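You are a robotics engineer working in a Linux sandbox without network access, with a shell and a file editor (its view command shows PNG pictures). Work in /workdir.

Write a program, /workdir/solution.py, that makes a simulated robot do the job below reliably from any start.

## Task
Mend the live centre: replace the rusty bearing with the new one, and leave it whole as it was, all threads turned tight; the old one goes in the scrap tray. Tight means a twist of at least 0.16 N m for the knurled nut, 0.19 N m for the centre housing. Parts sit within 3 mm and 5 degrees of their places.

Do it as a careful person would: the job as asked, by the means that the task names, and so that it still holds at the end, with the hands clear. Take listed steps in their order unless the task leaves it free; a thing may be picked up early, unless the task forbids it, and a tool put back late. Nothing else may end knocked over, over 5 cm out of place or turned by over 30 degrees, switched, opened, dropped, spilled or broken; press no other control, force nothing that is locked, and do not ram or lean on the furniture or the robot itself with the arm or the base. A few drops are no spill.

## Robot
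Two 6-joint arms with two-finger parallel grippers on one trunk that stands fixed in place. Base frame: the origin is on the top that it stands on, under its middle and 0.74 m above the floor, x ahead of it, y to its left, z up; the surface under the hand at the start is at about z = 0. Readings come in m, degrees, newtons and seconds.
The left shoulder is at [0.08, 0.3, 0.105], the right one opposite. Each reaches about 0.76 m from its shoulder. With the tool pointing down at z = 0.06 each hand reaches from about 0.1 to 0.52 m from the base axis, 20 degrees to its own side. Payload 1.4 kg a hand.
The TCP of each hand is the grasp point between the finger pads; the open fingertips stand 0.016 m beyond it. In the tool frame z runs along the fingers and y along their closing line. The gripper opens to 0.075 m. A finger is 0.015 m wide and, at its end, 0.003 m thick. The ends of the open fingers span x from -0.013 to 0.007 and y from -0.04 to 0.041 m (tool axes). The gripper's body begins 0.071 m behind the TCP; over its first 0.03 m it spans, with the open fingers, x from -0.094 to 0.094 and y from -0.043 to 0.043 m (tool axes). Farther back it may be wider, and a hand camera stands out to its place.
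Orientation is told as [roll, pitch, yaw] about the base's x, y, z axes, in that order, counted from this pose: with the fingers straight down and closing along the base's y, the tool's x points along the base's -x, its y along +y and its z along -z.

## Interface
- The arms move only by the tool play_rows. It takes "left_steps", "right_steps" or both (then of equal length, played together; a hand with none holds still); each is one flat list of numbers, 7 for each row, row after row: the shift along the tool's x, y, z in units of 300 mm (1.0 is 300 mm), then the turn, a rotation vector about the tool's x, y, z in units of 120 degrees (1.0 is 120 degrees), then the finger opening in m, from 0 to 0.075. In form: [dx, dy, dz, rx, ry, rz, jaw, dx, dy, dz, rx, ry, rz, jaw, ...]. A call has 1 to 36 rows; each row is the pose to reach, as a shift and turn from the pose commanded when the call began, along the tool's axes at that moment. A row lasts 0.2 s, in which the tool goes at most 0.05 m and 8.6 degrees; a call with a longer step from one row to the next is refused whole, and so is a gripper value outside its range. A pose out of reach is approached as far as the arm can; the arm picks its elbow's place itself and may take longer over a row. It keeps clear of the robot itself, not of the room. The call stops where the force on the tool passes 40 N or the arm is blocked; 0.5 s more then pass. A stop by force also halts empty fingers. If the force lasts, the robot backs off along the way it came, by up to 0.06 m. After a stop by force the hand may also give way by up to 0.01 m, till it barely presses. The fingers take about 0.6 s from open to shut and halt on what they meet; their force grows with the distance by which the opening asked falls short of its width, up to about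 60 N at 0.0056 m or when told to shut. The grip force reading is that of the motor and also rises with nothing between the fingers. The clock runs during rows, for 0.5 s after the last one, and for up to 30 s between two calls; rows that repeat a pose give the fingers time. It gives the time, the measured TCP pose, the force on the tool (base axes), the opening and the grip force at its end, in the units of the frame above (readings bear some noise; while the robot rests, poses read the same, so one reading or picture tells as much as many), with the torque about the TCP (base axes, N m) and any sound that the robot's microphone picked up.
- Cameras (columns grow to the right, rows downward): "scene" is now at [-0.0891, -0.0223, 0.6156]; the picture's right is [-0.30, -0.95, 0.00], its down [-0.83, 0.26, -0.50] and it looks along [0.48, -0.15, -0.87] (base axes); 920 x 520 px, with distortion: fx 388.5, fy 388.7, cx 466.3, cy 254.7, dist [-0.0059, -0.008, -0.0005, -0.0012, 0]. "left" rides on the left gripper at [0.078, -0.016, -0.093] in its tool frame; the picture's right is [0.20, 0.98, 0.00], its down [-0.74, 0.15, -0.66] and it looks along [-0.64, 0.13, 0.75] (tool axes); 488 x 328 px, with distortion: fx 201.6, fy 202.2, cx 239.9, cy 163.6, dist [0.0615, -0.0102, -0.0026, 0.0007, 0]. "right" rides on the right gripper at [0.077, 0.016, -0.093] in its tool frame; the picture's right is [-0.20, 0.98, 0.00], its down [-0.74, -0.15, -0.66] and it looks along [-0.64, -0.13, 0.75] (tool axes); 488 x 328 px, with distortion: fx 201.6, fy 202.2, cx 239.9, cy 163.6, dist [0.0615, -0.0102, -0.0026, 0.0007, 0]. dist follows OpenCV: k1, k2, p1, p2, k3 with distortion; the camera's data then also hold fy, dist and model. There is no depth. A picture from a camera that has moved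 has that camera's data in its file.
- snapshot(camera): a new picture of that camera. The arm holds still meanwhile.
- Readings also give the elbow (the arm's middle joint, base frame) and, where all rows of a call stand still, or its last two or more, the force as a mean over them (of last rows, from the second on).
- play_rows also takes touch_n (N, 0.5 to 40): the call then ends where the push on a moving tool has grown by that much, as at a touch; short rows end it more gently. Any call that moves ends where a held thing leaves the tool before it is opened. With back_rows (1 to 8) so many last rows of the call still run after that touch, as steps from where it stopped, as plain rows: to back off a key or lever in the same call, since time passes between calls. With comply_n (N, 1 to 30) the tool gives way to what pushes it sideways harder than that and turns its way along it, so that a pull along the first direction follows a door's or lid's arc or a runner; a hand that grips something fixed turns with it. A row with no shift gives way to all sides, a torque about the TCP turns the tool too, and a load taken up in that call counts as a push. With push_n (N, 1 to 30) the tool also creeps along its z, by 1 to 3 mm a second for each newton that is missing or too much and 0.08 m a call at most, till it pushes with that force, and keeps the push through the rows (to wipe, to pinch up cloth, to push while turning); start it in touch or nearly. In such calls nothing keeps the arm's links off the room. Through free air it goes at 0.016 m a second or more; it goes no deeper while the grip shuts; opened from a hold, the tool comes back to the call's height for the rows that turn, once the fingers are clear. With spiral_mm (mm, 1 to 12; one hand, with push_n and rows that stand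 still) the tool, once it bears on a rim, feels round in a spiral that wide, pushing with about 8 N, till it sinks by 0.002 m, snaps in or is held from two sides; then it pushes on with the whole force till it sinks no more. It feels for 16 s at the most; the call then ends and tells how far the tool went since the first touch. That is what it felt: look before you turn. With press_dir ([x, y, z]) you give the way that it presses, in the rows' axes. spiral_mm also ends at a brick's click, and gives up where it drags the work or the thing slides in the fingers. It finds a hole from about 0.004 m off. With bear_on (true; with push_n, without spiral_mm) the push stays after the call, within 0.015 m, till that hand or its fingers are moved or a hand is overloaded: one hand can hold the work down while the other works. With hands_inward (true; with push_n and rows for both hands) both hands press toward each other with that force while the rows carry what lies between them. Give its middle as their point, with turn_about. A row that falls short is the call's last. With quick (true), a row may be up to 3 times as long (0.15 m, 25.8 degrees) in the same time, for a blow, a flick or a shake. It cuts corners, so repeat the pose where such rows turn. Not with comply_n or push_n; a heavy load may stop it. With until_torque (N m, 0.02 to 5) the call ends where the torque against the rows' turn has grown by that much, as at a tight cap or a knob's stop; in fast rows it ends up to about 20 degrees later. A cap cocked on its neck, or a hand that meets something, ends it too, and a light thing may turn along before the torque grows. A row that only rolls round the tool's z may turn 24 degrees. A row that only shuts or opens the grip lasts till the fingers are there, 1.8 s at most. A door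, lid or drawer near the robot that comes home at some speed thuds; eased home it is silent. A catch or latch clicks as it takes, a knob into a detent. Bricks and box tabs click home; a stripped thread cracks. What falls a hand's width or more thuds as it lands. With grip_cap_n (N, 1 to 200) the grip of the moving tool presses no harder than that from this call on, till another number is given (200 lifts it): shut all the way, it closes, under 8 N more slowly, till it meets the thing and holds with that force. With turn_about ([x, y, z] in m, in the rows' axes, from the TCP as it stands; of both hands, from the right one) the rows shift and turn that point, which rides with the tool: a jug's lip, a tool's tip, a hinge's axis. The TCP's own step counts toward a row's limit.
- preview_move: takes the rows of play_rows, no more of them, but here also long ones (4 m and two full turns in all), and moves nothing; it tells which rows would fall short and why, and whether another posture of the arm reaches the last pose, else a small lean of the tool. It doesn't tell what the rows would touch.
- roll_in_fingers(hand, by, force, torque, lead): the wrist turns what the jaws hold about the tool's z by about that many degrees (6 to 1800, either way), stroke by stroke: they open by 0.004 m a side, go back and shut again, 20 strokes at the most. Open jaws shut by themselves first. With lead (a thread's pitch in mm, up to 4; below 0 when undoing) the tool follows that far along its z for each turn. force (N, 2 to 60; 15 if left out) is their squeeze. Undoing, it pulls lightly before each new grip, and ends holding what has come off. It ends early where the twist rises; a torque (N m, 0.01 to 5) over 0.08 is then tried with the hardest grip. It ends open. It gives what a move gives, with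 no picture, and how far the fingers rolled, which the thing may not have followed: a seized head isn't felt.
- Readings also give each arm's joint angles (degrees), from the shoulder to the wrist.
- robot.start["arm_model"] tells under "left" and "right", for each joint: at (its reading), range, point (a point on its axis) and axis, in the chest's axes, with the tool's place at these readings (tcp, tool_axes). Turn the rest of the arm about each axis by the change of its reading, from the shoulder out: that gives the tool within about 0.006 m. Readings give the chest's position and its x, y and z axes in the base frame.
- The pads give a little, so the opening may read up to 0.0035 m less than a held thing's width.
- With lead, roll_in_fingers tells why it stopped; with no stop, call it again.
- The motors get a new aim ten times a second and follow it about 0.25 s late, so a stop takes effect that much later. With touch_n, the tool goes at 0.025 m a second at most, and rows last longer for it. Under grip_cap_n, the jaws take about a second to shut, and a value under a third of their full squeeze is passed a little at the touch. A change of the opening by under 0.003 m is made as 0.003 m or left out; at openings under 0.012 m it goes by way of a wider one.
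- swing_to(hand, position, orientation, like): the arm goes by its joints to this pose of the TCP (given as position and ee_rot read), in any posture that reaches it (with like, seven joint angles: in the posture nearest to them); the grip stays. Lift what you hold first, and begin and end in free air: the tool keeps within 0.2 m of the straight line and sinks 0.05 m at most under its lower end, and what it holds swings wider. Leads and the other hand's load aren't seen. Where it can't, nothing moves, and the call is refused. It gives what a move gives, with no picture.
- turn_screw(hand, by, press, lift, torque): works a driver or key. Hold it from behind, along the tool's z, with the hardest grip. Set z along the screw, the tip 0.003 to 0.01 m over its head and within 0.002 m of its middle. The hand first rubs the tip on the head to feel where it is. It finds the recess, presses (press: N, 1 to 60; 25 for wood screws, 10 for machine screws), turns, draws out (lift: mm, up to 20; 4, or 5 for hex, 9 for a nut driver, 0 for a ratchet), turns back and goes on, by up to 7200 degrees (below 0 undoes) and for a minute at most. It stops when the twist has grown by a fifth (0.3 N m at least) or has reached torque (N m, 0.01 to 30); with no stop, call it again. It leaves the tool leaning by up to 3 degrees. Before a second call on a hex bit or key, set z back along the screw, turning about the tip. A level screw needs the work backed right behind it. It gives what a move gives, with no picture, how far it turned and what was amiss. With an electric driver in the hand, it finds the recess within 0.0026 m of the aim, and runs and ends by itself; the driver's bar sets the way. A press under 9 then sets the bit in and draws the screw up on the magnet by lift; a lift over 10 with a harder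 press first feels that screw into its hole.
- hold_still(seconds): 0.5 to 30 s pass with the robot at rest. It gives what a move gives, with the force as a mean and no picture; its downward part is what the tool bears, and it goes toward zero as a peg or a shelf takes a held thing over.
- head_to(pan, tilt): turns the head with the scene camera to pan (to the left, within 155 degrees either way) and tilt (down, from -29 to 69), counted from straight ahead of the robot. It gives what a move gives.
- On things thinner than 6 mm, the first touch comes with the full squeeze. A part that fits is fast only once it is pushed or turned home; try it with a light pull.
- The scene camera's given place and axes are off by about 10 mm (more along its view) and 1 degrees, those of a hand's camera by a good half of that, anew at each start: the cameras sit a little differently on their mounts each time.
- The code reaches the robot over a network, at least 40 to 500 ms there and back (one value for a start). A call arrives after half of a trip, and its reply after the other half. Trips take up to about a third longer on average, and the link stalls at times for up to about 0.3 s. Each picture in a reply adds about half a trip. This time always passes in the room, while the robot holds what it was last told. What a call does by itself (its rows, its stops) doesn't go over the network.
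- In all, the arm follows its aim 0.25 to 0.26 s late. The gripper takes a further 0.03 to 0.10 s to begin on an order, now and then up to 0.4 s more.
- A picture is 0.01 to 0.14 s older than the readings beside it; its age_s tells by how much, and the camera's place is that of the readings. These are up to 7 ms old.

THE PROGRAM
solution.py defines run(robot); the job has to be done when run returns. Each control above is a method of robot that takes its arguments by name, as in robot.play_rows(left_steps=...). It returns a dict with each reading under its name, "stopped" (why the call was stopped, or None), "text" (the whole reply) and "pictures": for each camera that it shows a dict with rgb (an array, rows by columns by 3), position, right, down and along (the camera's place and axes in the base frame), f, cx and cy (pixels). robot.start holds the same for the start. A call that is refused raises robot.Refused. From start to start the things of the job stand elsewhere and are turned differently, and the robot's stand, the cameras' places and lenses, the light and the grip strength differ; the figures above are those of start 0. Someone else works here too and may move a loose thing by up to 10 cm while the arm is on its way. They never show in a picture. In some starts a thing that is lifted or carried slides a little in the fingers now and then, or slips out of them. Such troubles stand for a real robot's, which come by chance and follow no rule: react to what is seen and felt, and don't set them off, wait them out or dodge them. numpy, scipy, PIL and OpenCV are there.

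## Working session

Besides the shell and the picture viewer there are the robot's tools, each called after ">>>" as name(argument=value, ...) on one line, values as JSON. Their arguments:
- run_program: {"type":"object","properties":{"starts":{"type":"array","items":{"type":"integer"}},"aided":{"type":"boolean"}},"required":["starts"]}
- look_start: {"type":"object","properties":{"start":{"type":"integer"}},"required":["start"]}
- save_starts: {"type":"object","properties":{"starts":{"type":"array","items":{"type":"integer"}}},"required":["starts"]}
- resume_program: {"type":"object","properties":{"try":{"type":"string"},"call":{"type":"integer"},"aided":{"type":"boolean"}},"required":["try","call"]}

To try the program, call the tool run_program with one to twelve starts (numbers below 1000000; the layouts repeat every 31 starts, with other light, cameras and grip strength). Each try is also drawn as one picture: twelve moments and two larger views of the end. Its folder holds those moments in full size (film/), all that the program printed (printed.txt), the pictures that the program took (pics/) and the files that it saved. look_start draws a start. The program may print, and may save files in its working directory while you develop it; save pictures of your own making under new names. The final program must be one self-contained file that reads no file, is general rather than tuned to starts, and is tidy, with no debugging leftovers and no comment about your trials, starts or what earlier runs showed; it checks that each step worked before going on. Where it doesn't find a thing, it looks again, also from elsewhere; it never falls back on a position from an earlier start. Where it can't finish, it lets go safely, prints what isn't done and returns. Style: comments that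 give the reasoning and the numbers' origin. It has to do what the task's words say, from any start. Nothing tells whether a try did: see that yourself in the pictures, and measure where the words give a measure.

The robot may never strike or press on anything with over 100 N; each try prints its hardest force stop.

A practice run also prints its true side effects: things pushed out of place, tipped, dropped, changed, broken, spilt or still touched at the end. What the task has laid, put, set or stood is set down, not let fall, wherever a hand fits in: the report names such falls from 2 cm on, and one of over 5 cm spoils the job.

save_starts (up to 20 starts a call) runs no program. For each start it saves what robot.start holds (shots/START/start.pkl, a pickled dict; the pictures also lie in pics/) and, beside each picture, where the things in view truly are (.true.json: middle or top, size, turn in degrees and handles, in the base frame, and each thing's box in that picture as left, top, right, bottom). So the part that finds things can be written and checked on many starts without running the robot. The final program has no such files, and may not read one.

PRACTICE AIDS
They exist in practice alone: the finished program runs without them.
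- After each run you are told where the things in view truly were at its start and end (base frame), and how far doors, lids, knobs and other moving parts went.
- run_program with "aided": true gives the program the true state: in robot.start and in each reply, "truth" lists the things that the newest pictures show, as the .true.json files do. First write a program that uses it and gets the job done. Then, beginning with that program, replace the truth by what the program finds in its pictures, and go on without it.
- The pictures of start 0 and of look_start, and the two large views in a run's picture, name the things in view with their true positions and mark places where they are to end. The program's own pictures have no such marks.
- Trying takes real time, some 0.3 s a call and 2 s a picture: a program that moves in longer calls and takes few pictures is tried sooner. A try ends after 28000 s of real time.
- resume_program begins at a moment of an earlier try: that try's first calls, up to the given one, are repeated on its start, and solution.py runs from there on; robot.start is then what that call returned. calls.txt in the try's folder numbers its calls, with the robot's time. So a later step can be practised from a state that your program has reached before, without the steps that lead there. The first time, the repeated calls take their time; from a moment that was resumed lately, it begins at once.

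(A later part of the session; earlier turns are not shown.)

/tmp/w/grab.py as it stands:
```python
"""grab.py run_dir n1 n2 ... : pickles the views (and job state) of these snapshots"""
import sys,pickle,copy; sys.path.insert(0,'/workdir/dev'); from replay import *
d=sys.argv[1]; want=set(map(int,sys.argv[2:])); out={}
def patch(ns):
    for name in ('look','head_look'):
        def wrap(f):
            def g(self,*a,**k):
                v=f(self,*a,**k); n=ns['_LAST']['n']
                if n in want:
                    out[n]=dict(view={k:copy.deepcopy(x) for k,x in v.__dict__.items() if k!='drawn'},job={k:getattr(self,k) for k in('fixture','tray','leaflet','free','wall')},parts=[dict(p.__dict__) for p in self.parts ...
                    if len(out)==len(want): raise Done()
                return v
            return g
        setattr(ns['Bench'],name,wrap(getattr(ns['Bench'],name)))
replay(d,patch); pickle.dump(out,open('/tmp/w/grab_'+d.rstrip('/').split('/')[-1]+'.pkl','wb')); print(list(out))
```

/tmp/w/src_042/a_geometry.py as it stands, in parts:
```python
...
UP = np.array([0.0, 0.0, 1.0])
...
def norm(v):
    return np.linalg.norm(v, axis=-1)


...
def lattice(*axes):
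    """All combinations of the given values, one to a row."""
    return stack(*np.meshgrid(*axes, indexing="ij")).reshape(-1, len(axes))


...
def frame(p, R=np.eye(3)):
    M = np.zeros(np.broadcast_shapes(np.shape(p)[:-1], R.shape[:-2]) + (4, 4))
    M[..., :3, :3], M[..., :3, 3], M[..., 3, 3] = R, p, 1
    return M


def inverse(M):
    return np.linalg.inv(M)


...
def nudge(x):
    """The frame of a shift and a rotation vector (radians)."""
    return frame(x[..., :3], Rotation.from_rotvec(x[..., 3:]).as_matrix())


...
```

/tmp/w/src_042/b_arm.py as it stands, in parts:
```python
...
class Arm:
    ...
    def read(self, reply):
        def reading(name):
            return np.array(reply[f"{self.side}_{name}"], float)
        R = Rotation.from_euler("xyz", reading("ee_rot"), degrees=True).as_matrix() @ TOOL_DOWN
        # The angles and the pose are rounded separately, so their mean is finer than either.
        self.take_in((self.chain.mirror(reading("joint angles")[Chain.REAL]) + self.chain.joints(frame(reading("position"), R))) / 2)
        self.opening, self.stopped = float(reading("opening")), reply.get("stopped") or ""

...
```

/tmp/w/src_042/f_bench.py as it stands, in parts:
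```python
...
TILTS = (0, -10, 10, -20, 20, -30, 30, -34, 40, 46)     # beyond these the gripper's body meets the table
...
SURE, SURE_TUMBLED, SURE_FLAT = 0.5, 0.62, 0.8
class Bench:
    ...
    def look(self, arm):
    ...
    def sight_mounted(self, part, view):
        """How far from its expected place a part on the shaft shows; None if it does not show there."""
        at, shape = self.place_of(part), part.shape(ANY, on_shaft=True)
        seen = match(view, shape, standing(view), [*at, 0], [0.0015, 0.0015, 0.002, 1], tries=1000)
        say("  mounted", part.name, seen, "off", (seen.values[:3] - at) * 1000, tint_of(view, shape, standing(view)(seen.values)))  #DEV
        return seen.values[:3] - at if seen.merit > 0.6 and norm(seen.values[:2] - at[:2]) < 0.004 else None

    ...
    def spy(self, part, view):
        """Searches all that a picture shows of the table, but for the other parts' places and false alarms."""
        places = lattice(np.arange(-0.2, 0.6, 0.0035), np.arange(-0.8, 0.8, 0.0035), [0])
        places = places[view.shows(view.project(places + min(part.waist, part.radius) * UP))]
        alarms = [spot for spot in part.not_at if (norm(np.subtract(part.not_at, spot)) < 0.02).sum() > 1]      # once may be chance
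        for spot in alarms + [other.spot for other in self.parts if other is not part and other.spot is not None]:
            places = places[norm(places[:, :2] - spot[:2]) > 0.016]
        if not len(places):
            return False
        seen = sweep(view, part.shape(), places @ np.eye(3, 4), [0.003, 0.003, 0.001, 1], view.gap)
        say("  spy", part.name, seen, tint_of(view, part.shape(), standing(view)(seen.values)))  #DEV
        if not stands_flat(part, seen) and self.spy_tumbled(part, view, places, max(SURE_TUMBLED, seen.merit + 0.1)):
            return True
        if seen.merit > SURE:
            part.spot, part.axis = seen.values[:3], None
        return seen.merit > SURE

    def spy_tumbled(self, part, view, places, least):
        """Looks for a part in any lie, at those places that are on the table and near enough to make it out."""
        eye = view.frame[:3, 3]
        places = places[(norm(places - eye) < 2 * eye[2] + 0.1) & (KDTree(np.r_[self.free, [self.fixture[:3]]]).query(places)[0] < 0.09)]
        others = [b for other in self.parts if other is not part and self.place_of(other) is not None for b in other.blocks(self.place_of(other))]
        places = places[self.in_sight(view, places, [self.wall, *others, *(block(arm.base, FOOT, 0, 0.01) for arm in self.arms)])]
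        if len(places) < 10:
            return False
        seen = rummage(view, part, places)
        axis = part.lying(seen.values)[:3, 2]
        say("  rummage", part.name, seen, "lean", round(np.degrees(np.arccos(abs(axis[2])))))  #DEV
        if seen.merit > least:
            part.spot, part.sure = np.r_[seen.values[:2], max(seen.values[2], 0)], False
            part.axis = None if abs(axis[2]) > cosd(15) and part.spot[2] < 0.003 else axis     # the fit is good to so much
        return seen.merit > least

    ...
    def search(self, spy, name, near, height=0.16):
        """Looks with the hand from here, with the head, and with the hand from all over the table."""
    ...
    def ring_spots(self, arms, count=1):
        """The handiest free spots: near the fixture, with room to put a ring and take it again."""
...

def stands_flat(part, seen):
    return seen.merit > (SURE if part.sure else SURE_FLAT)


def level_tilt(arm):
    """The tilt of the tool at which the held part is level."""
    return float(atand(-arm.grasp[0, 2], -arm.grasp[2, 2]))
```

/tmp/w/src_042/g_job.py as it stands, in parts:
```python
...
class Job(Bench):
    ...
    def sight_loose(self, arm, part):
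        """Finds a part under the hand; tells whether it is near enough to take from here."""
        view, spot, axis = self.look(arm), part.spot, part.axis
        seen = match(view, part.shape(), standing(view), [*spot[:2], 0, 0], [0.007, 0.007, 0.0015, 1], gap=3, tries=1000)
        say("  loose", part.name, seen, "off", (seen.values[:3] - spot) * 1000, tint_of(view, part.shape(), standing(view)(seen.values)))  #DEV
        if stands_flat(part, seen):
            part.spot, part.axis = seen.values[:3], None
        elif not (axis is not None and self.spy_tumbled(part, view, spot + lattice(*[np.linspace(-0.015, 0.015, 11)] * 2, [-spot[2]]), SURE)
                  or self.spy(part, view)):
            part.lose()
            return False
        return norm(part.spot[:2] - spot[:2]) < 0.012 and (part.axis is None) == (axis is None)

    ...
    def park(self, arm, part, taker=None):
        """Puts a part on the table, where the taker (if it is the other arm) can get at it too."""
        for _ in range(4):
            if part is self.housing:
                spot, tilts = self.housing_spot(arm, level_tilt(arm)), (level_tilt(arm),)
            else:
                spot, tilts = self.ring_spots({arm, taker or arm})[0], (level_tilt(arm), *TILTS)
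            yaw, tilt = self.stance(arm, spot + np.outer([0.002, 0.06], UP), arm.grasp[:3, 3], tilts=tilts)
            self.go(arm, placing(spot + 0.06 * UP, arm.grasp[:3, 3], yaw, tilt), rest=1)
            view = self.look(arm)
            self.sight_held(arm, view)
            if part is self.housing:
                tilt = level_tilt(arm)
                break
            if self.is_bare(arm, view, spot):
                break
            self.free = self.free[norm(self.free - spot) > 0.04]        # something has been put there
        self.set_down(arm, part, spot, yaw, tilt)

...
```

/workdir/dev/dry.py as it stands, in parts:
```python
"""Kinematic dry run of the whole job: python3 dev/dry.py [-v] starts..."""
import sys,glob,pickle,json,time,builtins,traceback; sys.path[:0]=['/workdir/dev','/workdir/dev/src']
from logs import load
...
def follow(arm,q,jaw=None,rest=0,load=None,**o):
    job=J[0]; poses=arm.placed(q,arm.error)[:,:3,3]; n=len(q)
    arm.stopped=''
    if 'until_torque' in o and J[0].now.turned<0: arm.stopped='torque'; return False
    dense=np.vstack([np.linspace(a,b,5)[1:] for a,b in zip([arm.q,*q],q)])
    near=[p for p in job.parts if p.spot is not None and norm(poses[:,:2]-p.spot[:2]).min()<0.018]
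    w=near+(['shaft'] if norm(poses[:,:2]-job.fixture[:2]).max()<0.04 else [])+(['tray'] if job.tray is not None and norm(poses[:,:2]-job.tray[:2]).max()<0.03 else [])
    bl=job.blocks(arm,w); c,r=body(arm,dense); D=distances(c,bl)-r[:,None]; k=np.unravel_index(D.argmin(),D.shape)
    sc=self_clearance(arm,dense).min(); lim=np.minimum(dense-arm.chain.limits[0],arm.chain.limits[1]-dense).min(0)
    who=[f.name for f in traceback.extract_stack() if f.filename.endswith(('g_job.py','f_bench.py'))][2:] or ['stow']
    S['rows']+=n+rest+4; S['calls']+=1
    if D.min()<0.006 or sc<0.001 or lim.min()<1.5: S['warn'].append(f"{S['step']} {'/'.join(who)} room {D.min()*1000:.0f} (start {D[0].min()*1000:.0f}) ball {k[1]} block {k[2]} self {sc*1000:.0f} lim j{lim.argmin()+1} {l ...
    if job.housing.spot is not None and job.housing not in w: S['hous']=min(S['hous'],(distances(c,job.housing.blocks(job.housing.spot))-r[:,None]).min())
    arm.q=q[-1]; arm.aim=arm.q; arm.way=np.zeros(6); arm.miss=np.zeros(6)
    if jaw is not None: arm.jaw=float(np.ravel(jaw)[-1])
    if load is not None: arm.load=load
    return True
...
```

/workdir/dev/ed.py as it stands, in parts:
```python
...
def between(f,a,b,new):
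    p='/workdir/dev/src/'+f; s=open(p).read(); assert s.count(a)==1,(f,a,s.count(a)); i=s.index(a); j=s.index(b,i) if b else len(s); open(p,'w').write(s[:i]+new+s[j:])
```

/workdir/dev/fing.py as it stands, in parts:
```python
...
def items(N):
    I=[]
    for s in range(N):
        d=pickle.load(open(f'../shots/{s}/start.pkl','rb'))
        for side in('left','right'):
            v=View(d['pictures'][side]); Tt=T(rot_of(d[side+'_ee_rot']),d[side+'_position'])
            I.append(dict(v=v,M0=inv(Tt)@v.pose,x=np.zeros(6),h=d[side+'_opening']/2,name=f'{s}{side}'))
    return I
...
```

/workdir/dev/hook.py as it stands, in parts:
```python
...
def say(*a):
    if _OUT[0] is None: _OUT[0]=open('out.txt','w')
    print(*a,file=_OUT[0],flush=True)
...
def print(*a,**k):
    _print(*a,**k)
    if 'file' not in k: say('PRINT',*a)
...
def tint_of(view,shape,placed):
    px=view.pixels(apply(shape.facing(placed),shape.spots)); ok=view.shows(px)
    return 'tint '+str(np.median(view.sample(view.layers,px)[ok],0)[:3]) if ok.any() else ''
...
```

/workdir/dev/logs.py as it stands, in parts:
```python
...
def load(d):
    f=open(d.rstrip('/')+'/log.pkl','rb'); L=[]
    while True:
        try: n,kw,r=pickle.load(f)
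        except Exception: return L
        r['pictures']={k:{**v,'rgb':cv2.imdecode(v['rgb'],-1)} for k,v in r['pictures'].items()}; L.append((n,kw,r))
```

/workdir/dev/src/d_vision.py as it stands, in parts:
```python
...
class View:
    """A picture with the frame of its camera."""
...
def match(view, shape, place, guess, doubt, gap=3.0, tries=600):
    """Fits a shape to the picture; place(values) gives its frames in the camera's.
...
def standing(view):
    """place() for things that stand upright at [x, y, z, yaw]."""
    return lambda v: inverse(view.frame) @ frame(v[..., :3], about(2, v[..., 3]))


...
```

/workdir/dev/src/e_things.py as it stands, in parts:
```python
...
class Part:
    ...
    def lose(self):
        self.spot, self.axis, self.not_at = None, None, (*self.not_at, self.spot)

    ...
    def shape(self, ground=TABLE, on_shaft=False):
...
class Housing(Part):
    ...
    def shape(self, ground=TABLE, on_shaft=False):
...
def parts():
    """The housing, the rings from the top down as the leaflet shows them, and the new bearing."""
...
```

View /tmp/w/m.png

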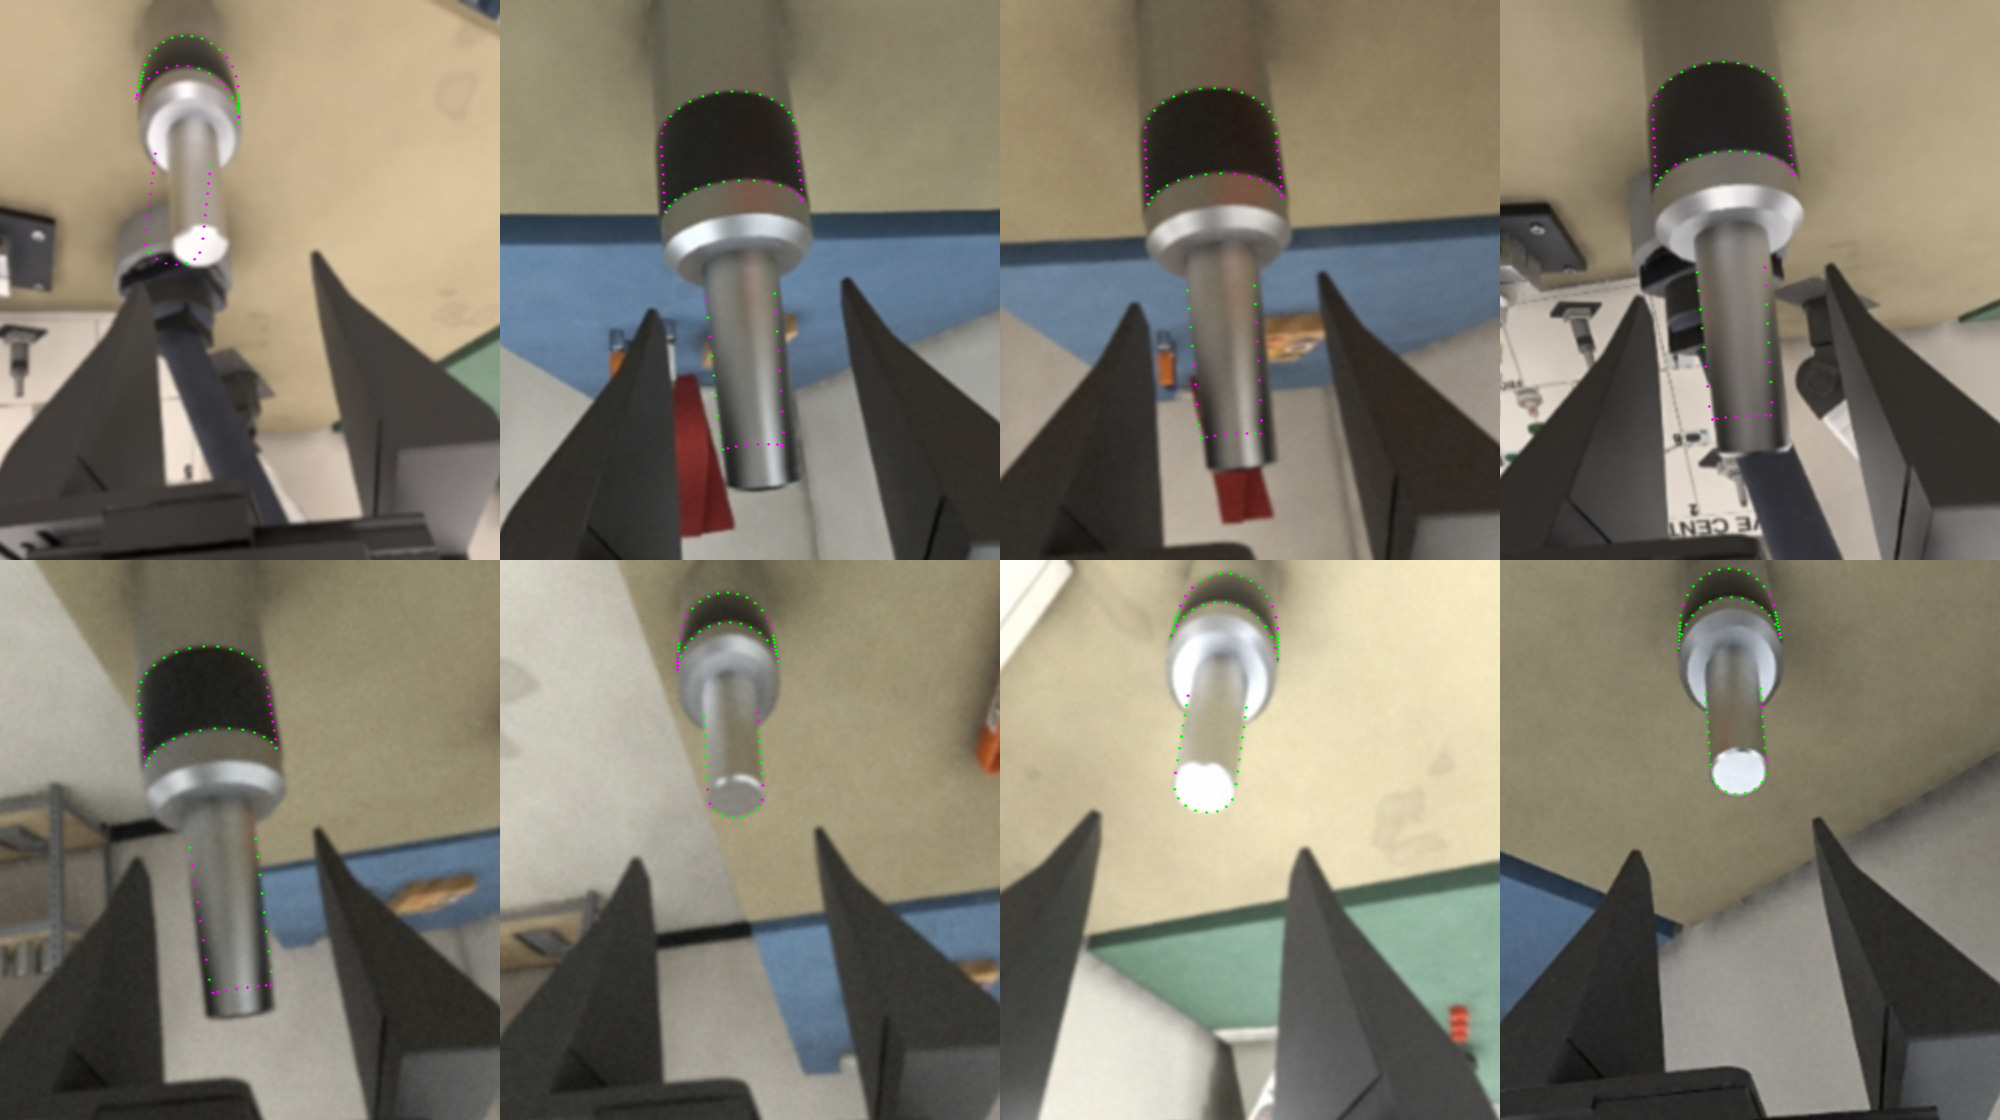

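```bash
cd /workdir; sed -i 's/getattr(self,k) for k/getattr(self,k,None) for k/' /tmp/w/grab.py; cp /tmp/w/grab_041_start61.pkl /tmp/w/old61.pkl; (python3 /tmp/w/grab.py runs/031_start50 816 818 826 830; python3 /tmp/w/grab.py runs/032_start101 533 536;  python3 /tmp/w/grab.py runs/037_start86 397 400 ) 2>&1 | grep -E "^\[|Error" & (python3 /tmp/w/grab.py runs/032_start102 411 415; python3 /tmp/w/grab.py runs/037_start55 393 395; python3 /tmp/w/grab.py runs/041_start69 401 404) 2>&1 | grep -E "^\[|Error"; wait
cat > /tmp/w/tap4.py <<'E'
import sys; sys.path.insert(0,'/tmp/w'); from g1 import *; import re
H=parts()[0]; ims=[]
for run in '031_start50 032_start101 037_start86 032_start102 037_start55 041_start69'.split():
    G=pickle.load(open(f'/tmp/w/grab_{run}.pkl','rb'))
    for n,x in G.items():
        v=View.__new__(View); v.__dict__.update(x['view']); spot=x['parts'][0]['spot']
        if spot is None or v.frame[2,3]>0.5: continue
        old=re.search(rf'#{n} snapshot \w+\n(?:        T .*\n)*  loose centre housing \[(\S+):',open(f'/workdir/runs/{run}/out.txt').read())
        r=[match(v, H.shape(), standing(v), [*spot[:2], 0, 0], [0.007, 0.007, 0.0015, 1], gap=3, tries=1000) for _ in range(3)]
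        place=lambda x: inverse(v.frame)@frame(0.1*UP)@nudge(x@np.eye(5,6))@frame(-0.1*UP)
        q=[match(v, H.shape(), place, [*spot[:2], 0, 0,0], [0.007, 0.007, 0.0015, 0.015,0.015], gap=3, tries=1000) for _ in range(3)]
        print(run,n,old and old[1],[round(m.merit,2) for m in r],[round(m.merit,2) for m in q],(q[0].values[:3]-r[0].values[:3])*1000,np.degrees(q[0].values[3:]))
E
python3 /tmp/w/tap4.py
```

```text
[411, 415]
[393, 395]
[401, 404]
[816, 818, 826, 830]
[533, 536]
[397, 400]
031_start50 816 0.56 [np.float64(0.56), np.float64(0.6), np.float64(0.6)] [np.float64(0.72), np.float64(0.69), np.float64(0.68)] [-0.156  0.994  2.013] [-0.834  0.622]
031_start50 818 0.50 [np.float64(0.5), np.float64(0.5), np.float64(0.5)] [np.float64(0.84), np.float64(0.75), np.float64(0.85)] [-1.454  2.579  2.284] [-1.673  0.449]
031_start50 826 0.56 [np.float64(0.62), np.float64(0.62), np.float64(0.59)] [np.float64(0.75), np.float64(0.66), np.float64(0.63)] [-0.143  0.542  1.264] [-0.692  0.495]
031_start50 830 0.49 [np.float64(0.51), np.float64(0.51), np.float64(0.5)] [np.float64(0.9), np.float64(0.9), np.float64(0.93)] [-1.936  3.277  3.016] [-2.066  0.195]
032_start101 533 0.60 [np.float64(0.62), np.float64(0.65), np.float64(0.63)] [np.float64(0.79), np.float64(0.81), np.float64(0.79)] [-0.374 -0.345  1.278] [0.874 0.733]
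032_start101 536 0.58 [np.float64(0.46), np.float64(0.47), np.float64(0.46)] [np.float64(0.88), np.float64(0.85), np.float64(0.87)] [-0.111 -0.918  0.137] [ 1.844 -0.108]
037_start86 397 0.65 [np.float64(0.68), np.float64(0.69), np.float64(0.68)] [np.float64(0.72), np.float64(0.71), np.float64(0.69)] [0.078 0.259 0.454] [-0.199 -0.443]
037_start86 400 0.62 [np.float64(0.68), np.float64(0.62), np.float64(0.65)] [np.float64(0.82), np.float64(0.81), np.float64(0.84)] [-0.224  1.21   0.903] [-0.846 -0.62 ]
032_start102 411 0.53 [np.float64(0.59), np.float64(0.62), np.float64(0.61)] [np.float64(0.65), np.float64(0.65), np.float64(0.63)] [-0.133  0.145  0.446] [-0.451  0.095]
032_start102 415 0.65 [np.float64(0.78), np.float64(0.78), np.float64(0.78)] [np.float64(0.93), np.float64(0.93), np.float64(0.93)] [-0.159  0.641 -0.068] [-1.35  -0.272]
037_start55 393 0.76 [np.float64(0.76), np.float64(0.76), np.float64(0.75)] [np.float64(0.81), np.float64(0.82), np.float64(0.82)] [-0.013  0.531  0.941] [-0.373 -0.506]
037_start55 395 0.56 [np.float64(0.65), np.float64(0.63), np.float64(0.63)] [np.float64(0.9), np.float64(0.87), np.float64(0.87)] [-0.252  1.065  0.788] [-0.839 -0.648]
041_start69 401 0.68 [np.float64(0.71), np.float64(0.74), np.float64(0.72)] [np.float64(0.72), np.float64(0.72), np.float64(0.72)] [ 0.039 -0.028  0.027] [-0.131  0.281]
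041_start69 404 0.69 [np.float64(0.69), np.float64(0.74), np.float64(0.71)] [np.float64(0.91), np.float64(0.82), np.float64(0.85)] [-1.619  2.312  2.216] [-1.595 -0.641]
```

```bash
cd /workdir; for d in runs/03[12]* runs/037* runs/041*; do echo -n "${d#runs/}: "; grep -h "did not go on" $d/out.txt | awk '{printf "%s ",$3}'; echo -n " | "; grep -h "mounted centre" $d/out.txt | head -1 | sed 's/.*housing \[\([0-9.]*\):.*off \(\[[^]]*\]\).*/\1 \2/' | tr '\n' ' '; sed -n '/=== centre housing: mount/,$p' $d/out.txt | grep -B1 -m1 "dipped to" | head -0; sed -n '/=== centre housing: mount/,$p' $d/out.txt | grep -A1 "plumb miss" | grep "est-true" | head -1; echo; done | grep -v '^$'
```

```text
031_start35:  | 0.82 [-0.39  1.55 -0.55]   held est-true mm [ 1.71 -0.11  0.17] tilt est 2.3 true 1
031_start37:  | 0.81 [1.28 1.38 0.63] 
031_start40:  | 0.82 [ 1.34 -0.54  1.42]   held est-true mm [ 1.55 -0.33  3.8 ] tilt est 2.5 true 0
031_start42:  | 0.88 [-1.22 -0.8   0.96]   held est-true mm [-2.19 -0.28  1.79] tilt est 3.5 true 1
031_start46:  | 0.76 [ 1.51 -0.5   1.86]   held est-true mm [-0.5   0.96  2.86] tilt est 3.6 true 2
031_start50: knurled knurled knurled knurled knurled knurled knurled knurled knurled knurled knurled knurled knurled knurled knurled knurled knurled knurled knurled knurled knurled knurled knurled knurled knurled knurled knurled knurled knurled knurled knurled knurled knurled knurled knurled knurled knurled knurled knurled  | 0.82 [1.97 0.9  0.63]   held est-true mm [ 4.51 -0.71  1.98] tilt est 3.9 true 2
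031_start55:  | 0.78 [ 0.54 -0.55  2.36]   held est-true mm [0.19 1.11 3.43] tilt est 4.4 true 3
031_start59: thrust knurled  | 0.83 [-1.28  0.64  1.06]   held est-true mm [0.1  0.83 2.5 ] tilt est 1.6 true 0
031_start61: new  | 0.85 [-0.15 -0.54 -0.27]   held est-true mm [-0.06 -0.67  2.17] tilt est 2.1 true 1
031_start69: distance distance knurled knurled knurled knurled knurled knurled knurled knurled knurled knurled knurled knurled knurled knurled knurled knurled knurled knurled knurled knurled knurled knurled knurled knurled knurled knurled knurled knurled knurled knurled knurled knurled knurled knurled knurled knurled knurled knurled knurled knurled knurled knurled knurled knurled knurled knurled knurled knurled knurled knurled knurled knurled knurled knurled knurled knurled knurled knurled knurled knurled knurled knurled knurled knurled knurled knurled knurled knurled knurled knurled knurled knurled knurled knurled knurled knurled knurled knurled knurled knurled  | 0.78 [2.55 0.84 1.73] 
031_start72:  | 0.79 [ 0.07 -0.94  0.64] 
031_start75: brass knurled knurled knurled knurled knurled knurled  | 0.88 [-0.75 -2.43  1.63]   held est-true mm [ 1.87 -7.4   0.81] tilt est 5.1 true 6
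032_start101:  | 0.71 [ 1.57 -0.9   1.34]   held est-true mm [ 4.06 -0.93  1.51] tilt est 2.9 true 2
032_start102:  | 0.69 [1.5  0.96 1.52]   held est-true mm [-0.18 -0.09  3.28] tilt est 3.0 true 1
032_start103: brass  | 0.82 [-0.3  -0.91  0.43]   held est-true mm [-3.   -1.1   0.73] tilt est 2.4 true 1
032_start104: knurled  | 0.88 [-0.39 -1.61  1.04]   held est-true mm [-0.78 -1.89  2.38] tilt est 4.6 true 3
032_start35:  | 0.79 [ 0.94  1.46 -0.63] 
032_start50: new  | 0.79 [1.91 1.32 0.34]   held est-true mm [2.21 2.15 2.37] tilt est 3.7 true 2
032_start55: knurled  | 0.85 [ 0.37 -0.12  2.3 ]   held est-true mm [ 0.17 -0.19  2.76] tilt est 3.1 true 1
032_start61: new new  | 0.81 [-0.5  -0.6  -0.37]   held est-true mm [ 0.16 -0.4   0.85] tilt est 1.3 true 1
032_start68: knurled  | 0.81 [0.98 1.26 0.02]   held est-true mm [2.63 0.01 1.61] tilt est 4.5 true 4
032_start69: new new distance knurled  | 0.79 [2.37 0.85 1.67]   held est-true mm [3.8  0.87 2.32] tilt est 3.4 true 2
032_start72:  | 0.88 [-1.11 -0.12  0.66] 
032_start75: brass distance knurled knurled knurled knurled knurled knurled centre  | 0.86 [-0.01 -2.93  0.97]   held est-true mm [ 1.41 -8.2   1.79] tilt est 4.8 true 6
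037_start35:  | 0.76 [ 0.67  1.03 -0.61] 
037_start55:  | 0.81 [ 0.35 -0.55  2.1 ]   held est-true mm [ 0.42 -0.82  2.9 ] tilt est 3.3 true 1
037_start61:  | 0.79 [-0.02 -0.75 -0.1 ] 
037_start66:  | 0.82 [-0.18  1.04 -0.35] 
037_start69: new new distance knurled knurled knurled  | 0.79 [2.65 0.99 1.71]   held est-true mm [ 3.88 -0.32  3.38] tilt est 3.9 true 2
037_start77:  | 0.62 [1.13 1.3  2.09] 
037_start81:  | 0.86 [-0.06  1.18  0.51] 
037_start86:  | 0.69 [1.29 0.26 2.41]   held est-true mm [1.12 0.01 3.83] tilt est 3.6 true 2
037_start90: new  | 0.76 [-0.74  0.11  0.97]   held est-true mm [-0.46  0.47  2.36] tilt est 1.7 true 0
037_start92:  | 0.79 [ 1.15 -0.15 -0.17]   held est-true mm [-0.17  1.92  1.34] tilt est 1.5 true 1
037_start97:  | 0.82 [0.38 1.75 0.01] 
037_start99:  | 0.83 [-0.36  0.25  1.2 ] 
041_start35: knurled  | 0.78 [ 0.71  1.22 -0.29]   held est-true mm [ 2.05 -0.49  0.89] tilt est 3.5 true 2
041_start61:  | 0.79 [-0.46 -0.48 -0.04]   held est-true mm [-1.52  1.23  1.46] tilt est 1.8 true 1
041_start66:  | 0.85 [ 0.02  0.86 -0.11]   held est-true mm [1.67 0.35 2.05] tilt est 4.4 true 3
041_start69: new knurled  | 0.78 [3.19 0.47 1.69]   held est-true mm [4.19 1.03 2.91] tilt est 3.5 true 2
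041_start77:  | 0.58 [0.89 0.76 2.23]   held est-true mm [1.07 0.68 3.15] tilt est 3.5 true 1
041_start81:  | 0.85 [0.49 1.63 0.6 ] 
```

```bash
cd /workdir; python3 - <<'E'
import sys; sys.path.insert(0,'/workdir/dev'); from ed import *
between('g_job.py','        view, spot, axis = self.look(arm), part.spot, part.axis','        return norm(part.spot[:2] - spot[:2]) < 0.012','''        view, spot, axis, pivot = self.look(arm), part.spot, part.axis, frame(0.7 * part.height * UP)

        def place(values):                  # the hand's slant is known to a degree, so the part seems to lean about where it is taken
            return inverse(view.frame) @ pivot @ nudge(values @ np.eye(5, 6)) @ inverse(pivot)

        seen = match(view, part.shape(), place, [*spot[:2], 0, 0, 0], [0.007, 0.007, 0.0015, 0.015, 0.015], tries=1200)
        say("  loose", part.name, seen, "off", (seen.values[:3] - spot) * 1000, tint_of(view, part.shape(), place(seen.values)))  #DEV
        near = spot * [1, 1, 0] + lattice(*[np.linspace(-0.015, 0.015, 11)] * 2, [0])
        if not (self.judge(part, view, seen, near, SURE_TUMBLED if axis is None else SURE) or self.spy(part, view)):
            part.lose()
            return False
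''')
between('f_bench.py','        if not stands_flat(part, seen) and self.spy_tumbled','    def spy_tumbled','''        return self.judge(part, view, seen, places, SURE_TUMBLED)

    def judge(self, part, view, upright, places, least):
        """Goes by the match of the upright part, unless another lie at one of these places is clearly better."""
        if upright.merit < (SURE if part.sure else SURE_FLAT) and self.spy_tumbled(part, view, places, max(least, upright.merit + 0.1)):
            return True
        if upright.merit > SURE:
            part.spot, part.axis = upright.values[:3], None
        return upright.merit > SURE

''')
between('f_bench.py','def stands_flat','def level_tilt','')
sub('f_bench.py','if seen.merit > 0.6 and norm(seen','if seen.merit > SURE and norm(seen')
sub('g_job.py','''                spot, tilts = self.ring_spots({arm, taker or arm})[0], (level_tilt(arm), *TILTS)
''','''                spot = self.ring_spots({arm, taker or arm})[0]
                tilts = [tilt for tilt in (level_tilt(arm), *TILTS) if abs(tilt - level_tilt(arm)) < 51]    # steeper, it stays on its edge
''')
E
grep -n "stands_flat" dev/src/*.py
```

```text
(no output)
```

```bash
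cd /workdir; python3 - <<'E'
import sys; sys.path.insert(0,'/workdir/dev'); from ed import *
sub('f_bench.py','''        """Goes by the match of the upright part, unless another lie at one of these places is clearly better."""
        if upright.merit < (SURE if part.sure else SURE_FLAT) and self.spy_tumbled(part, view, places, max(least, upright.merit + 0.1)):
''','''        """Goes by the match of the upright part, unless another lie at one of these places is better."""
        least = max(least, upright.merit + 0.1 * (part.axis is None))       # with more freedom it fits a little better anyway
        if upright.merit < (SURE if part.sure else SURE_FLAT) and self.spy_tumbled(part, view, places, least):
''')
E
python3 dev/build.py dev dev/x13.py
```

```text
2213 lines
```

>>> run_program(starts=[9,12,1,5], aided=true)

```text
start 9: the program ran to its end; ended at 834 s after 449 calls; force stops 0; side effects: none; picture: runs/043_start9/film.png
truly, at the start (base frame, m): new bearing middle [0.135, 0.129, 0.006], turned 16.0 degrees; centre housing middle [0.19, -0.06, 0.124], turned -90.0 degrees; scrap tray middle [0.2, -0.39, 0.013], turned -88.0 degrees; leaflet middle [0.419, -0.011, 0.133], turned -94.0 degrees
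truly, at the end (base frame, m): 
Centre housing: injected; trying again.
Looking for the centre housing.
Knurled nut: injected; trying again.
Looking for the knurled nut.
Green seal: injected; trying again.
Looking for the green seal.
Red bearing: injected; trying again.
Looking for the red bearing.
Distance ring: injected; trying again.
Looking for the distance ring.
Thrust race: injected; trying again.
Looking for the thrust race.
Brass spacer: injected; trying again.
Looking for the brass spacer.
Looking for the brass spacer.
Rusty bearing: injected; trying again.
Looking for the rusty bearing.
New bearing: the arm would meet the robot's own body; trying again.

start 12: the program ran to its end; ended at 778 s after 534 calls; force stops 0; side effects: none; picture: runs/043_start12/film.png
truly, at the start (base frame, m): new bearing middle [0.287, -0.085, 0.006], turned -60.0 degrees; centre housing middle [0.19, -0.16, 0.124], turned -90.0 degrees; leaflet middle [0.448, -0.104, 0.133], turned -88.0 degrees; scrap tray middle [0.2, -0.49, 0.013], turned -88.0 degrees
truly, at the end (base frame, m): new bearing middle [0.123, 0.061, 0.006], turned -87.0 degrees; brass sleeve middle [0.263, -0.356, 0.007], turned 63.0 degrees; thrust race middle [0.197, 0.027, 0.006], turned 34.0 degrees; black distance ring middle [0.134, -0.006, 0.004], turned -29.0 degrees; red bearing middle [0.256, -0.016, 0.005], turned -165.0 degrees; green seal middle [0.263, -0.281, 0.004], turned 100.0 degrees; knurled nut middle [0.195, -0.047, 0.006], turned 15.0 degrees; centre housing middle [0.44, -0.534, 0.078], turned 126.0 degrees; rusty bearing middle [0.105, -0.076, 0.006], turned 105.0 degrees; scrap top [0.199, -0.491, 0.004], turned -88.0 degrees; leaflet middle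 [0.449, -0.104, 0.133], turned -88.0 degrees
Centre housing: injected; trying again.
Looking for the centre housing.
Centre housing: the hand has no room there; trying again.
Centre housing: the hand has no room there; trying again.
Centre housing: the hand has no room there; trying again.
Centre housing: the hand has no room there; trying again.
Centre housing: the hand has no room there; trying again.
Centre housing: the hand has no room there; trying again.
Centre housing: the hand has no room there; trying again.
Centre housing: the hand has no room there; trying again.
Centre housing: the hand has no room there; trying again.
Centre housing: the hand has no room there; trying again.
Centre housing: the hand has no room there; trying again.
Centre housing: the hand has no room there; trying again.
Centre housing: the hand has no room there; trying again.
Centre housing: the hand has no room there; trying again.
Centre housing: the hand has no room there; trying again.
Centre housing: the hand has no room there; trying again.
Centre housing: the hand has no room there; trying again.
Centre housing: the hand has no room there; trying again.
Centre housing: the hand has no room there; trying again.
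Centre housing: the hand has no room there; trying again.
Centre housing: the hand has no room there; trying again.
Centre housing: the hand has no room there; trying again.
Centre housing: the hand has no room there; trying again.
Centre housing: the hand has no room there; trying again.
Centre housing: the hand has no room there; trying again.
Centre housing: the hand has no room there; trying again.
Knurled nut: injected; trying again.
Looking for the knurled nut.
Green seal: injected; trying again.
Looking for the green seal.
Red bearing: injected; trying again.
Looking for the red bearing.
Distance ring: injected; trying again.
Looking for the distance ring.
Distance ring: the hand has no room to get at it; trying again.
Looking for the distance ring.
Distance ring: the hand has no room to get at it; trying again.
Looking for the distance ring.
Thrust race: injected; trying again.
Looking for the thrust race.
Brass spacer: injected; trying again.
Looking for the brass spacer.
Rusty bearing: injected; trying again.
Looking for the rusty bearing.
New bearing: injected; trying again.
Looking for the new bearing.

start 1: the program ran to its end; ended at 1038 s after 636 calls; force stops 1, the hardest at 40 N; side effects: none; picture: runs/043_start1/film.png
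truly, at the start (base frame, m): new bearing middle [0.225, 0.278, 0.006], turned 112.0 degrees; centre housing middle [0.19, 0.19, 0.124], turned -90.0 degrees; scrap top [0.2, -0.14, 0.004], turned -88.0 degrees; leaflet middle [0.468, 0.167, 0.133], turned -84.0 degrees; scrap tray middle [0.2, -0.14, 0.013], turned -88.0 degrees
truly, at the end (base frame, m): new bearing middle [0.251, 0.384, 0.006], turned 66.0 degrees; brass sleeve middle [0.206, -0.111, 0.011], turned 137.0 degrees; thrust race middle [0.182, 0.017, 0.006], turned -28.0 degrees; black distance ring middle [0.12, 0.095, 0.004], turned -143.0 degrees; red bearing middle [0.297, 0.153, 0.005], turned -16.0 degrees; green seal middle [0.272, 0.079, 0.004], turned -142.0 degrees; knurled nut middle [0.195, 0.076, 0.006], turned 10.0 degrees; centre housing middle [0.177, 0.499, 0.078], turned -180.0 degrees; rusty bearing middle [0.253, 0.022, 0.006], turned 129.0 degrees; scrap top [0.201, -0.139, 0.004], turned -102.0 degrees; leaflet middle [0.468, 0.167, 0.133], turned -84.0 degrees; scrap tray middle [0.201, -0.139, 0.013], turned -102.0 degrees
Centre housing: injected; trying again.
Looking for the centre housing.
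Knurled nut: injected; trying again.
Looking for the knurled nut.
Green seal: the arm would meet the robot's own body; trying again.
Looking for the green seal.
Red bearing: injected; trying again.
Looking for the red bearing.
Distance ring: the distance ring slipped out; trying again.
Looking for the distance ring.
Thrust race: injected; trying again.
Looking for the thrust race.
Thrust race: the thrust race slipped out; trying again.
Looking for the thrust race.
Brass spacer: injected; trying again.
Looking for the brass spacer.
Looking for the brass spacer.
Looking for the brass spacer.
Brass spacer: the fingers shut to 28 mm, which is not its width; trying again.
Looking for the brass spacer.
Looking for the brass spacer.
Brass spacer: the brass spacer is not to be found; trying again.
Brass spacer: the fingers shut to 15 mm, which is not its width; trying again.
Looking for the brass spacer.
Looking for the brass spacer.
Looking for the brass spacer.
Looking for the brass spacer.
Looking for the brass spacer.
Looking for the brass spacer.
Rusty bearing: injected; trying again.
Looking for the rusty bearing.
New bearing: injected; trying again.
Looking for the new bearing.

start 5: the program ran to its end; ended at 841 s after 537 calls; force stops 0; side effects: none; picture: runs/043_start5/film.png
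truly, at the start (base frame, m): new bearing middle [0.175, 0.037, 0.006], turned 51.0 degrees; centre housing middle [0.19, -0.21, 0.124], turned -90.0 degrees; scrap top [0.2, -0.54, 0.004], turned -88.0 degrees; leaflet middle [0.442, -0.198, 0.133], turned -87.0 degrees; scrap tray middle [0.2, -0.54, 0.013], turned -88.0 degrees
truly, at the end (base frame, m): new bearing middle [0.295, -0.462, 0.006], turned -109.0 degrees; brass sleeve middle [0.121, -0.001, 0.007], turned -85.0 degrees; thrust race middle [0.256, -0.016, 0.006], turned 68.0 degrees; black distance ring middle [0.249, -0.385, 0.004], turned 165.0 degrees; red bearing middle [0.16, -0.023, 0.005], turned -92.0 degrees; green seal middle [0.254, -0.09, 0.004], turned 119.0 degrees; knurled nut middle [0.194, -0.09, 0.006], turned 85.0 degrees; centre housing middle [0.457, -0.526, 0.078], turned 115.0 degrees; rusty bearing middle [0.284, -0.151, 0.006], turned 121.0 degrees; scrap top [0.2, -0.54, 0.004], turned -88.0 degrees; scrap tray middle [0.2, -0.54, 0.013], turned -88.0 degrees; leaflet middle [0.442, -0.198, 0.133], turned -87.0 degrees
Centre housing: injected; trying again.
Looking for the centre housing.
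Centre housing: the hand has no room there; trying again.
Centre housing: the hand has no room there; trying again.
Centre housing: the hand has no room there; trying again.
Centre housing: the hand has no room there; trying again.
Centre housing: the hand has no room there; trying again.
Centre housing: the hand has no room there; trying again.
Centre housing: the hand has no room there; trying again.
Centre housing: the hand has no room there; trying again.
Centre housing: the hand has no room there; trying again.
Centre housing: the hand has no room there; trying again.
Centre housing: the hand has no room there; trying again.
Centre housing: the hand has no room there; trying again.
Centre housing: the hand has no room there; trying again.
Centre housing: the hand has no room there; trying again.
Centre housing: the hand has no room there; trying again.
Centre housing: the hand has no room there; trying again.
Centre housing: the hand has no room there; trying again.
Centre housing: the hand has no room there; trying again.
Centre housing: the hand has no room there; trying again.
Centre housing: the hand has no room there; trying again.
Centre housing: the hand has no room there; trying again.
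Centre housing: the hand has no room there; trying again.
Centre housing: the hand has no room there; trying again.
Centre housing: the hand has no room there; trying again.
Centre housing: the hand has no room there; trying again.
Centre housing: the hand has no room there; trying again.
Knurled nut: injected; trying again.
Looking for the knurled nut.
Green seal: injected; trying again.
Looking for the green seal.
Red bearing: injected; trying again.
Looking for the red bearing.
Distance ring: injected; trying again.
Looking for the distance ring.
Thrust race: injected; trying again.
Looking for the thrust race.
Brass spacer: injected; trying again.
Looking for the brass spacer.
Rusty bearing: injected; trying again.
Looking for the rusty bearing.
New bearing: injected; trying again.
Looking for the new bearing.
```

```bash
cd /workdir; for s in 9 12 1 5; do echo "#### $s"; grep -E "^(RESULT|UPSET)" runs/043_start$s/out.txt | sed "s/{'name'.*'centre': //; s/'size.*'tilt'/tilt/; s/, 'foot.*//" | cut -c1-160 | paste - - ; done; grep -vE "^    #" runs/043_start12/out.txt | sed -n '/UPSET centre/,/no room/p' | cut -c1-200 | head -30; grep -vE "^    #" runs/043_start5/out.txt | sed -n '/UPSET centre/,/no room/p' | cut -c1-200 | head -30
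```

```text
#### 9
UPSET centre housing lie [0.403, -0.441, 0.024], tilt: 90	RESULT centre housing lie ok 67 [0.177, -0.544, 0.078], tilt: 0
UPSET knurled nut plate [0.137, -0.112, 0.012], tilt: 30	RESULT knurled nut plate ok 47 [0.119, 0.044, 0.006], tilt: 0
UPSET green seal edge [0.366, -0.573, 0.004], tilt: 0	RESULT green seal edge ok 30 [0.236, -0.181, 0.004], tilt: 0
UPSET red bearing ring [0.125, 0.019, 0.011], tilt: 27	RESULT red bearing ring ok 48 [0.194, 0.06, 0.005], tilt: 0
UPSET distance ring tray [0.289, -0.395, 0.004], tilt: 180	RESULT distance ring tray ok 25 [0.309, -0.313, 0.004], tilt: 180
UPSET thrust race edge [0.19, -0.06, 0.083], tilt: 0	RESULT thrust race edge ok 33 [0.19, -0.06, 0.083], tilt: 0
UPSET brass spacer edge [0.176, -0.192, 0.068], tilt: 0	RESULT brass spacer edge ok 74 [0.176, -0.192, 0.068], tilt: 0
UPSET rusty bearing plate [0.19, -0.06, 0.058], tilt: 0	RESULT rusty bearing plate ok 34 [0.37, -0.312, 0.066], tilt: 0
RESULT new bearing mast ok 37 [0.135, 0.129, 0.006], tilt: 0	
#### 12
UPSET centre housing lie [0.404, -0.521, 0.024], tilt: 90	RESULT centre housing lie skip the centre housing would not go where it belongs 96 [0.44, -0.534, 0.078], tilt: 0
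UPSET knurled nut ring [0.31, -0.076, 0.013], tilt: 34	RESULT knurled nut ring ok 38 [0.195, -0.047, 0.006], tilt: 0
UPSET green seal plate [0.275, -0.116, 0.004], tilt: 180	RESULT green seal plate ok 21 [0.263, -0.281, 0.004], tilt: 180
UPSET red bearing edge [0.108, -0.605, 0.005], tilt: 0	RESULT red bearing edge ok 24 [0.256, -0.016, 0.005], tilt: 0
UPSET distance ring plate [0.24, -0.169, 0.011], tilt: 41	RESULT distance ring plate ok 71 [0.134, -0.006, 0.004], tilt: 0
UPSET thrust race edge [0.212, 0.088, 0.006], tilt: 0	RESULT thrust race edge ok 24 [0.197, 0.027, 0.006], tilt: 0
UPSET brass spacer tray [0.251, -0.411, 0.013], tilt: 90	RESULT brass spacer tray ok 45 [0.263, -0.356, 0.007], tilt: 0
UPSET rusty bearing edge [-0.032, -0.119, 0.006], tilt: 0	RESULT rusty bearing edge ok 26 [0.105, -0.076, 0.006], tilt: 0
UPSET new bearing mast [0.055, 0.066, 0.006], tilt: 0	RESULT new bearing mast ok 20 [0.123, 0.061, 0.006], tilt: 0
#### 1
UPSET centre housing lie [0.259, 0.512, 0.024], tilt: 90	RESULT centre housing lie ok 51 [0.177, 0.499, 0.078], tilt: 0
UPSET knurled nut plate [0.137, 0.152, 0.012], tilt: 31	RESULT knurled nut plate ok 47 [0.195, 0.076, 0.006], tilt: 0
RESULT green seal mast ok 53 [0.272, 0.076, 0.004], tilt: 0	UPSET red bearing edge [0.314, 0.561, 0.005], tilt: 0
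RESULT red bearing edge ok 28 [0.297, 0.153, 0.005], tilt: 0	RESULT distance ring edge ok 47 [0.12, 0.095, 0.004], tilt: 0
UPSET thrust race ring [0.262, 0.061, 0.011], tilt: 22	RESULT thrust race ring ok 81 [0.182, 0.017, 0.006], tilt: 0
UPSET brass spacer tray [0.168, -0.124, 0.011], tilt: 180	RESULT brass spacer tray skip the brass spacer would not go where it belongs 283 [0.206, -0.111, 0.011], tilt: 180
UPSET rusty bearing edge [0.091, -0.09, 0.006], tilt: 0	RESULT rusty bearing edge ok 32 [0.253, 0.022, 0.006], tilt: 0
UPSET new bearing plate [0.157, 0.113, 0.011], tilt: 19	RESULT new bearing plate ok 43 [0.251, 0.384, 0.006], tilt: 0
#### 5
UPSET centre housing lie [0.412, -0.521, 0.024], tilt: 90	RESULT centre housing lie skip the centre housing would not go where it belongs 109 [0.457, -0.526, 0.078], tilt: 0
UPSET knurled nut edge [0.312, -0.366, 0.006], tilt: 0	RESULT knurled nut edge ok 28 [0.194, -0.09, 0.006], tilt: 0
UPSET green seal edge [0.27, -0.442, 0.004], tilt: 0	RESULT green seal edge ok 24 [0.254, -0.09, 0.004], tilt: 0
UPSET red bearing tray [0.106, -0.594, 0.005], tilt: 180	RESULT red bearing tray ok 26 [0.106, -0.09, 0.005], tilt: 179
UPSET distance ring plate [0.19, -0.21, 0.093], tilt: 0	RESULT distance ring plate ok 45 [0.249, -0.385, 0.004], tilt: 0
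UPSET thrust race ring [0.189, 0.021, 0.014], tilt: 36	RESULT thrust race ring ok 42 [0.189, 0.021, 0.014], tilt: 36
UPSET brass spacer plate [0.19, -0.21, 0.07], tilt: 0	RESULT brass spacer plate ok 23 [0.19, -0.21, 0.07], tilt: 0
UPSET rusty bearing edge [0.19, -0.21, 0.058], tilt: 0	RESULT rusty bearing edge ok 26 [0.19, -0.21, 0.058], tilt: 0
UPSET new bearing mast [0.175, 0.037, 0.006], tilt: 0	RESULT new bearing mast ok 63 [0.295, -0.462, 0.006], tilt: 0
UPSET centre housing lie {'name': 'centre housing', 'centre': [0.404, -0.521, 0.024], 'size': [0.047, 0.047, 0.156], 'yaw': 71.0, 'tilt': 90, 'foot_top_z': [-0.01, 0.057]}
PRINT Centre housing: injected; trying again.
=== centre housing: park
PRINT Looking for the centre housing.
  spy centre housing [0.15: o0.23 c0.10 t0.38] [0.5703, -0.4944, 0.0, -0.0] tint [-0.32 -0.14 -0.05]
  rummage centre housing [0.22: o0.23 c0.15 t0.68] [0.4358, -0.5316, -0.0003, 0.4412, 1.4602] lean 87
        T brass sleeve [0.19, -0.16, 0.07] tilt 0 z [0.063, 0.077]
        T thrust race [0.19, -0.16, 0.083] tilt 0 z [0.077, 0.089]
        T red bearing [0.19, -0.16, 0.102] tilt 0 z [0.097, 0.106]
        T green seal [0.19, -0.16, 0.11] tilt 0 z [0.106, 0.114]
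        T knurled nut [0.19, -0.16, 0.121] tilt 0 z [0.115, 0.127]
        T rusty bearing [0.19, -0.16, 0.058] tilt 0 z [0.052, 0.063]
  feet [1.00: o1.00 c1.00 t1.00] [-0.0041, -0.006, 0.004, 0.0099, -0.0119, -0.0114]
  spy centre housing [0.25: o0.25 c0.44 t0.82] [0.4064, -0.6357, 0.0001, -0.0] tint [-0.93 -0.21 -0.07]
  rummage centre housing [0.87: o0.87 c0.63 t0.85] [0.3929, -0.5196, -0.0004, 0.5317, 1.4652] lean 89
=== centre housing: park
  stance yaw_rel 15 tilt 20 room 27
  loose centre housing [0.21: o0.21 c0.20 t0.62] [0.403, -0.5173, 0.0001, -0.0024, -0.0024] off [10.05  2.33  0.14] tint [-0.77 -0.21 -0.05]
  rummage centre housing [0.75: o0.75 c0.71 t0.80] [0.3959, -0.5219, 0.0018, 0.5291, 1.4881] lean 90
        T centre housing [0.451, -0.541, 0.099] tilt 3 z [0.02, 0.179]
        T centre housing [0.44, -0.534, 0.078] tilt 1 z [0.0, 0.157]
=== centre housing: park
  stance yaw_rel 15 tilt 35 room -1000
PRINT Centre housing: the hand has no room there; trying again.
UPSET centre housing lie {'name': 'centre housing', 'centre': [0.412, -0.521, 0.024], 'size': [0.047, 0.047, 0.156], 'yaw': 83.0, 'tilt': 90, 'foot_top_z': [-0.009, 0.056]}
PRINT Centre housing: injected; trying again.
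=== centre housing: park
PRINT Looking for the centre housing.
  spy centre housing [0.18: o0.20 c0.12 t0.51] [0.5759, -0.4765, -0.0002, -0.0] tint [-0.43 -0.14 -0.05]
  rummage centre housing [0.23: o0.26 c0.15 t0.68] [0.445, -0.526, -0.0, 0.1185, 1.5725] lean 90
        T brass sleeve [0.19, -0.21, 0.07] tilt 0 z [0.063, 0.077]
        T thrust race [0.19, -0.21, 0.083] tilt 0 z [0.077, 0.089]
        T red bearing [0.19, -0.21, 0.102] tilt 0 z [0.097, 0.106]
        T green seal [0.19, -0.21, 0.11] tilt 0 z [0.106, 0.114]
        T knurled nut [0.19, -0.21, 0.121] tilt 0 z [0.115, 0.127]
        T rusty bearing [0.19, -0.21, 0.058] tilt 0 z [0.052, 0.063]
  feet [1.00: o1.00 c0.99 t1.00] [0.0023, 0.0053, -0.0068, -0.0116, -0.0011, -0.0041]
  spy centre housing [0.40: o0.40 c0.42 t0.69] [0.1452, -0.1555, 0.0001, -0.0] tint [-0.7  -0.11 -0.03]
  rummage centre housing [0.87: o0.87 c0.64 t0.81] [0.3991, -0.5203, -0.0001, 0.1587, 1.5521] lean 89
=== centre housing: park
  stance yaw_rel 20 tilt 30 room 34
  loose centre housing [0.10: o0.10 c0.16 t0.59] [0.4125, -0.5173, 0.0006, 0.0002, 0.004] off [13.35  3.05  0.63] tint [-0.65 -0.16 -0.06]
  rummage centre housing [0.74: o0.74 c0.69 t0.80] [0.4052, -0.5229, 0.0012, 0.1701, 1.5401] lean 89
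        T centre housing [0.412, -0.519, 0.023] tilt 90 z [-0.01, 0.056]
        T centre housing [0.466, -0.53, 0.092] tilt 2 z [0.013, 0.172]
        T centre housing [0.461, -0.526, 0.079] tilt 3 z [0.0, 0.159]
        T centre housing [0.457, -0.526, 0.078] tilt 0 z [0.0, 0.156]
=== centre housing: park
  stance yaw_rel -25 tilt 35 room -1000
PRINT Centre housing: the hand has no room there; trying again.
```

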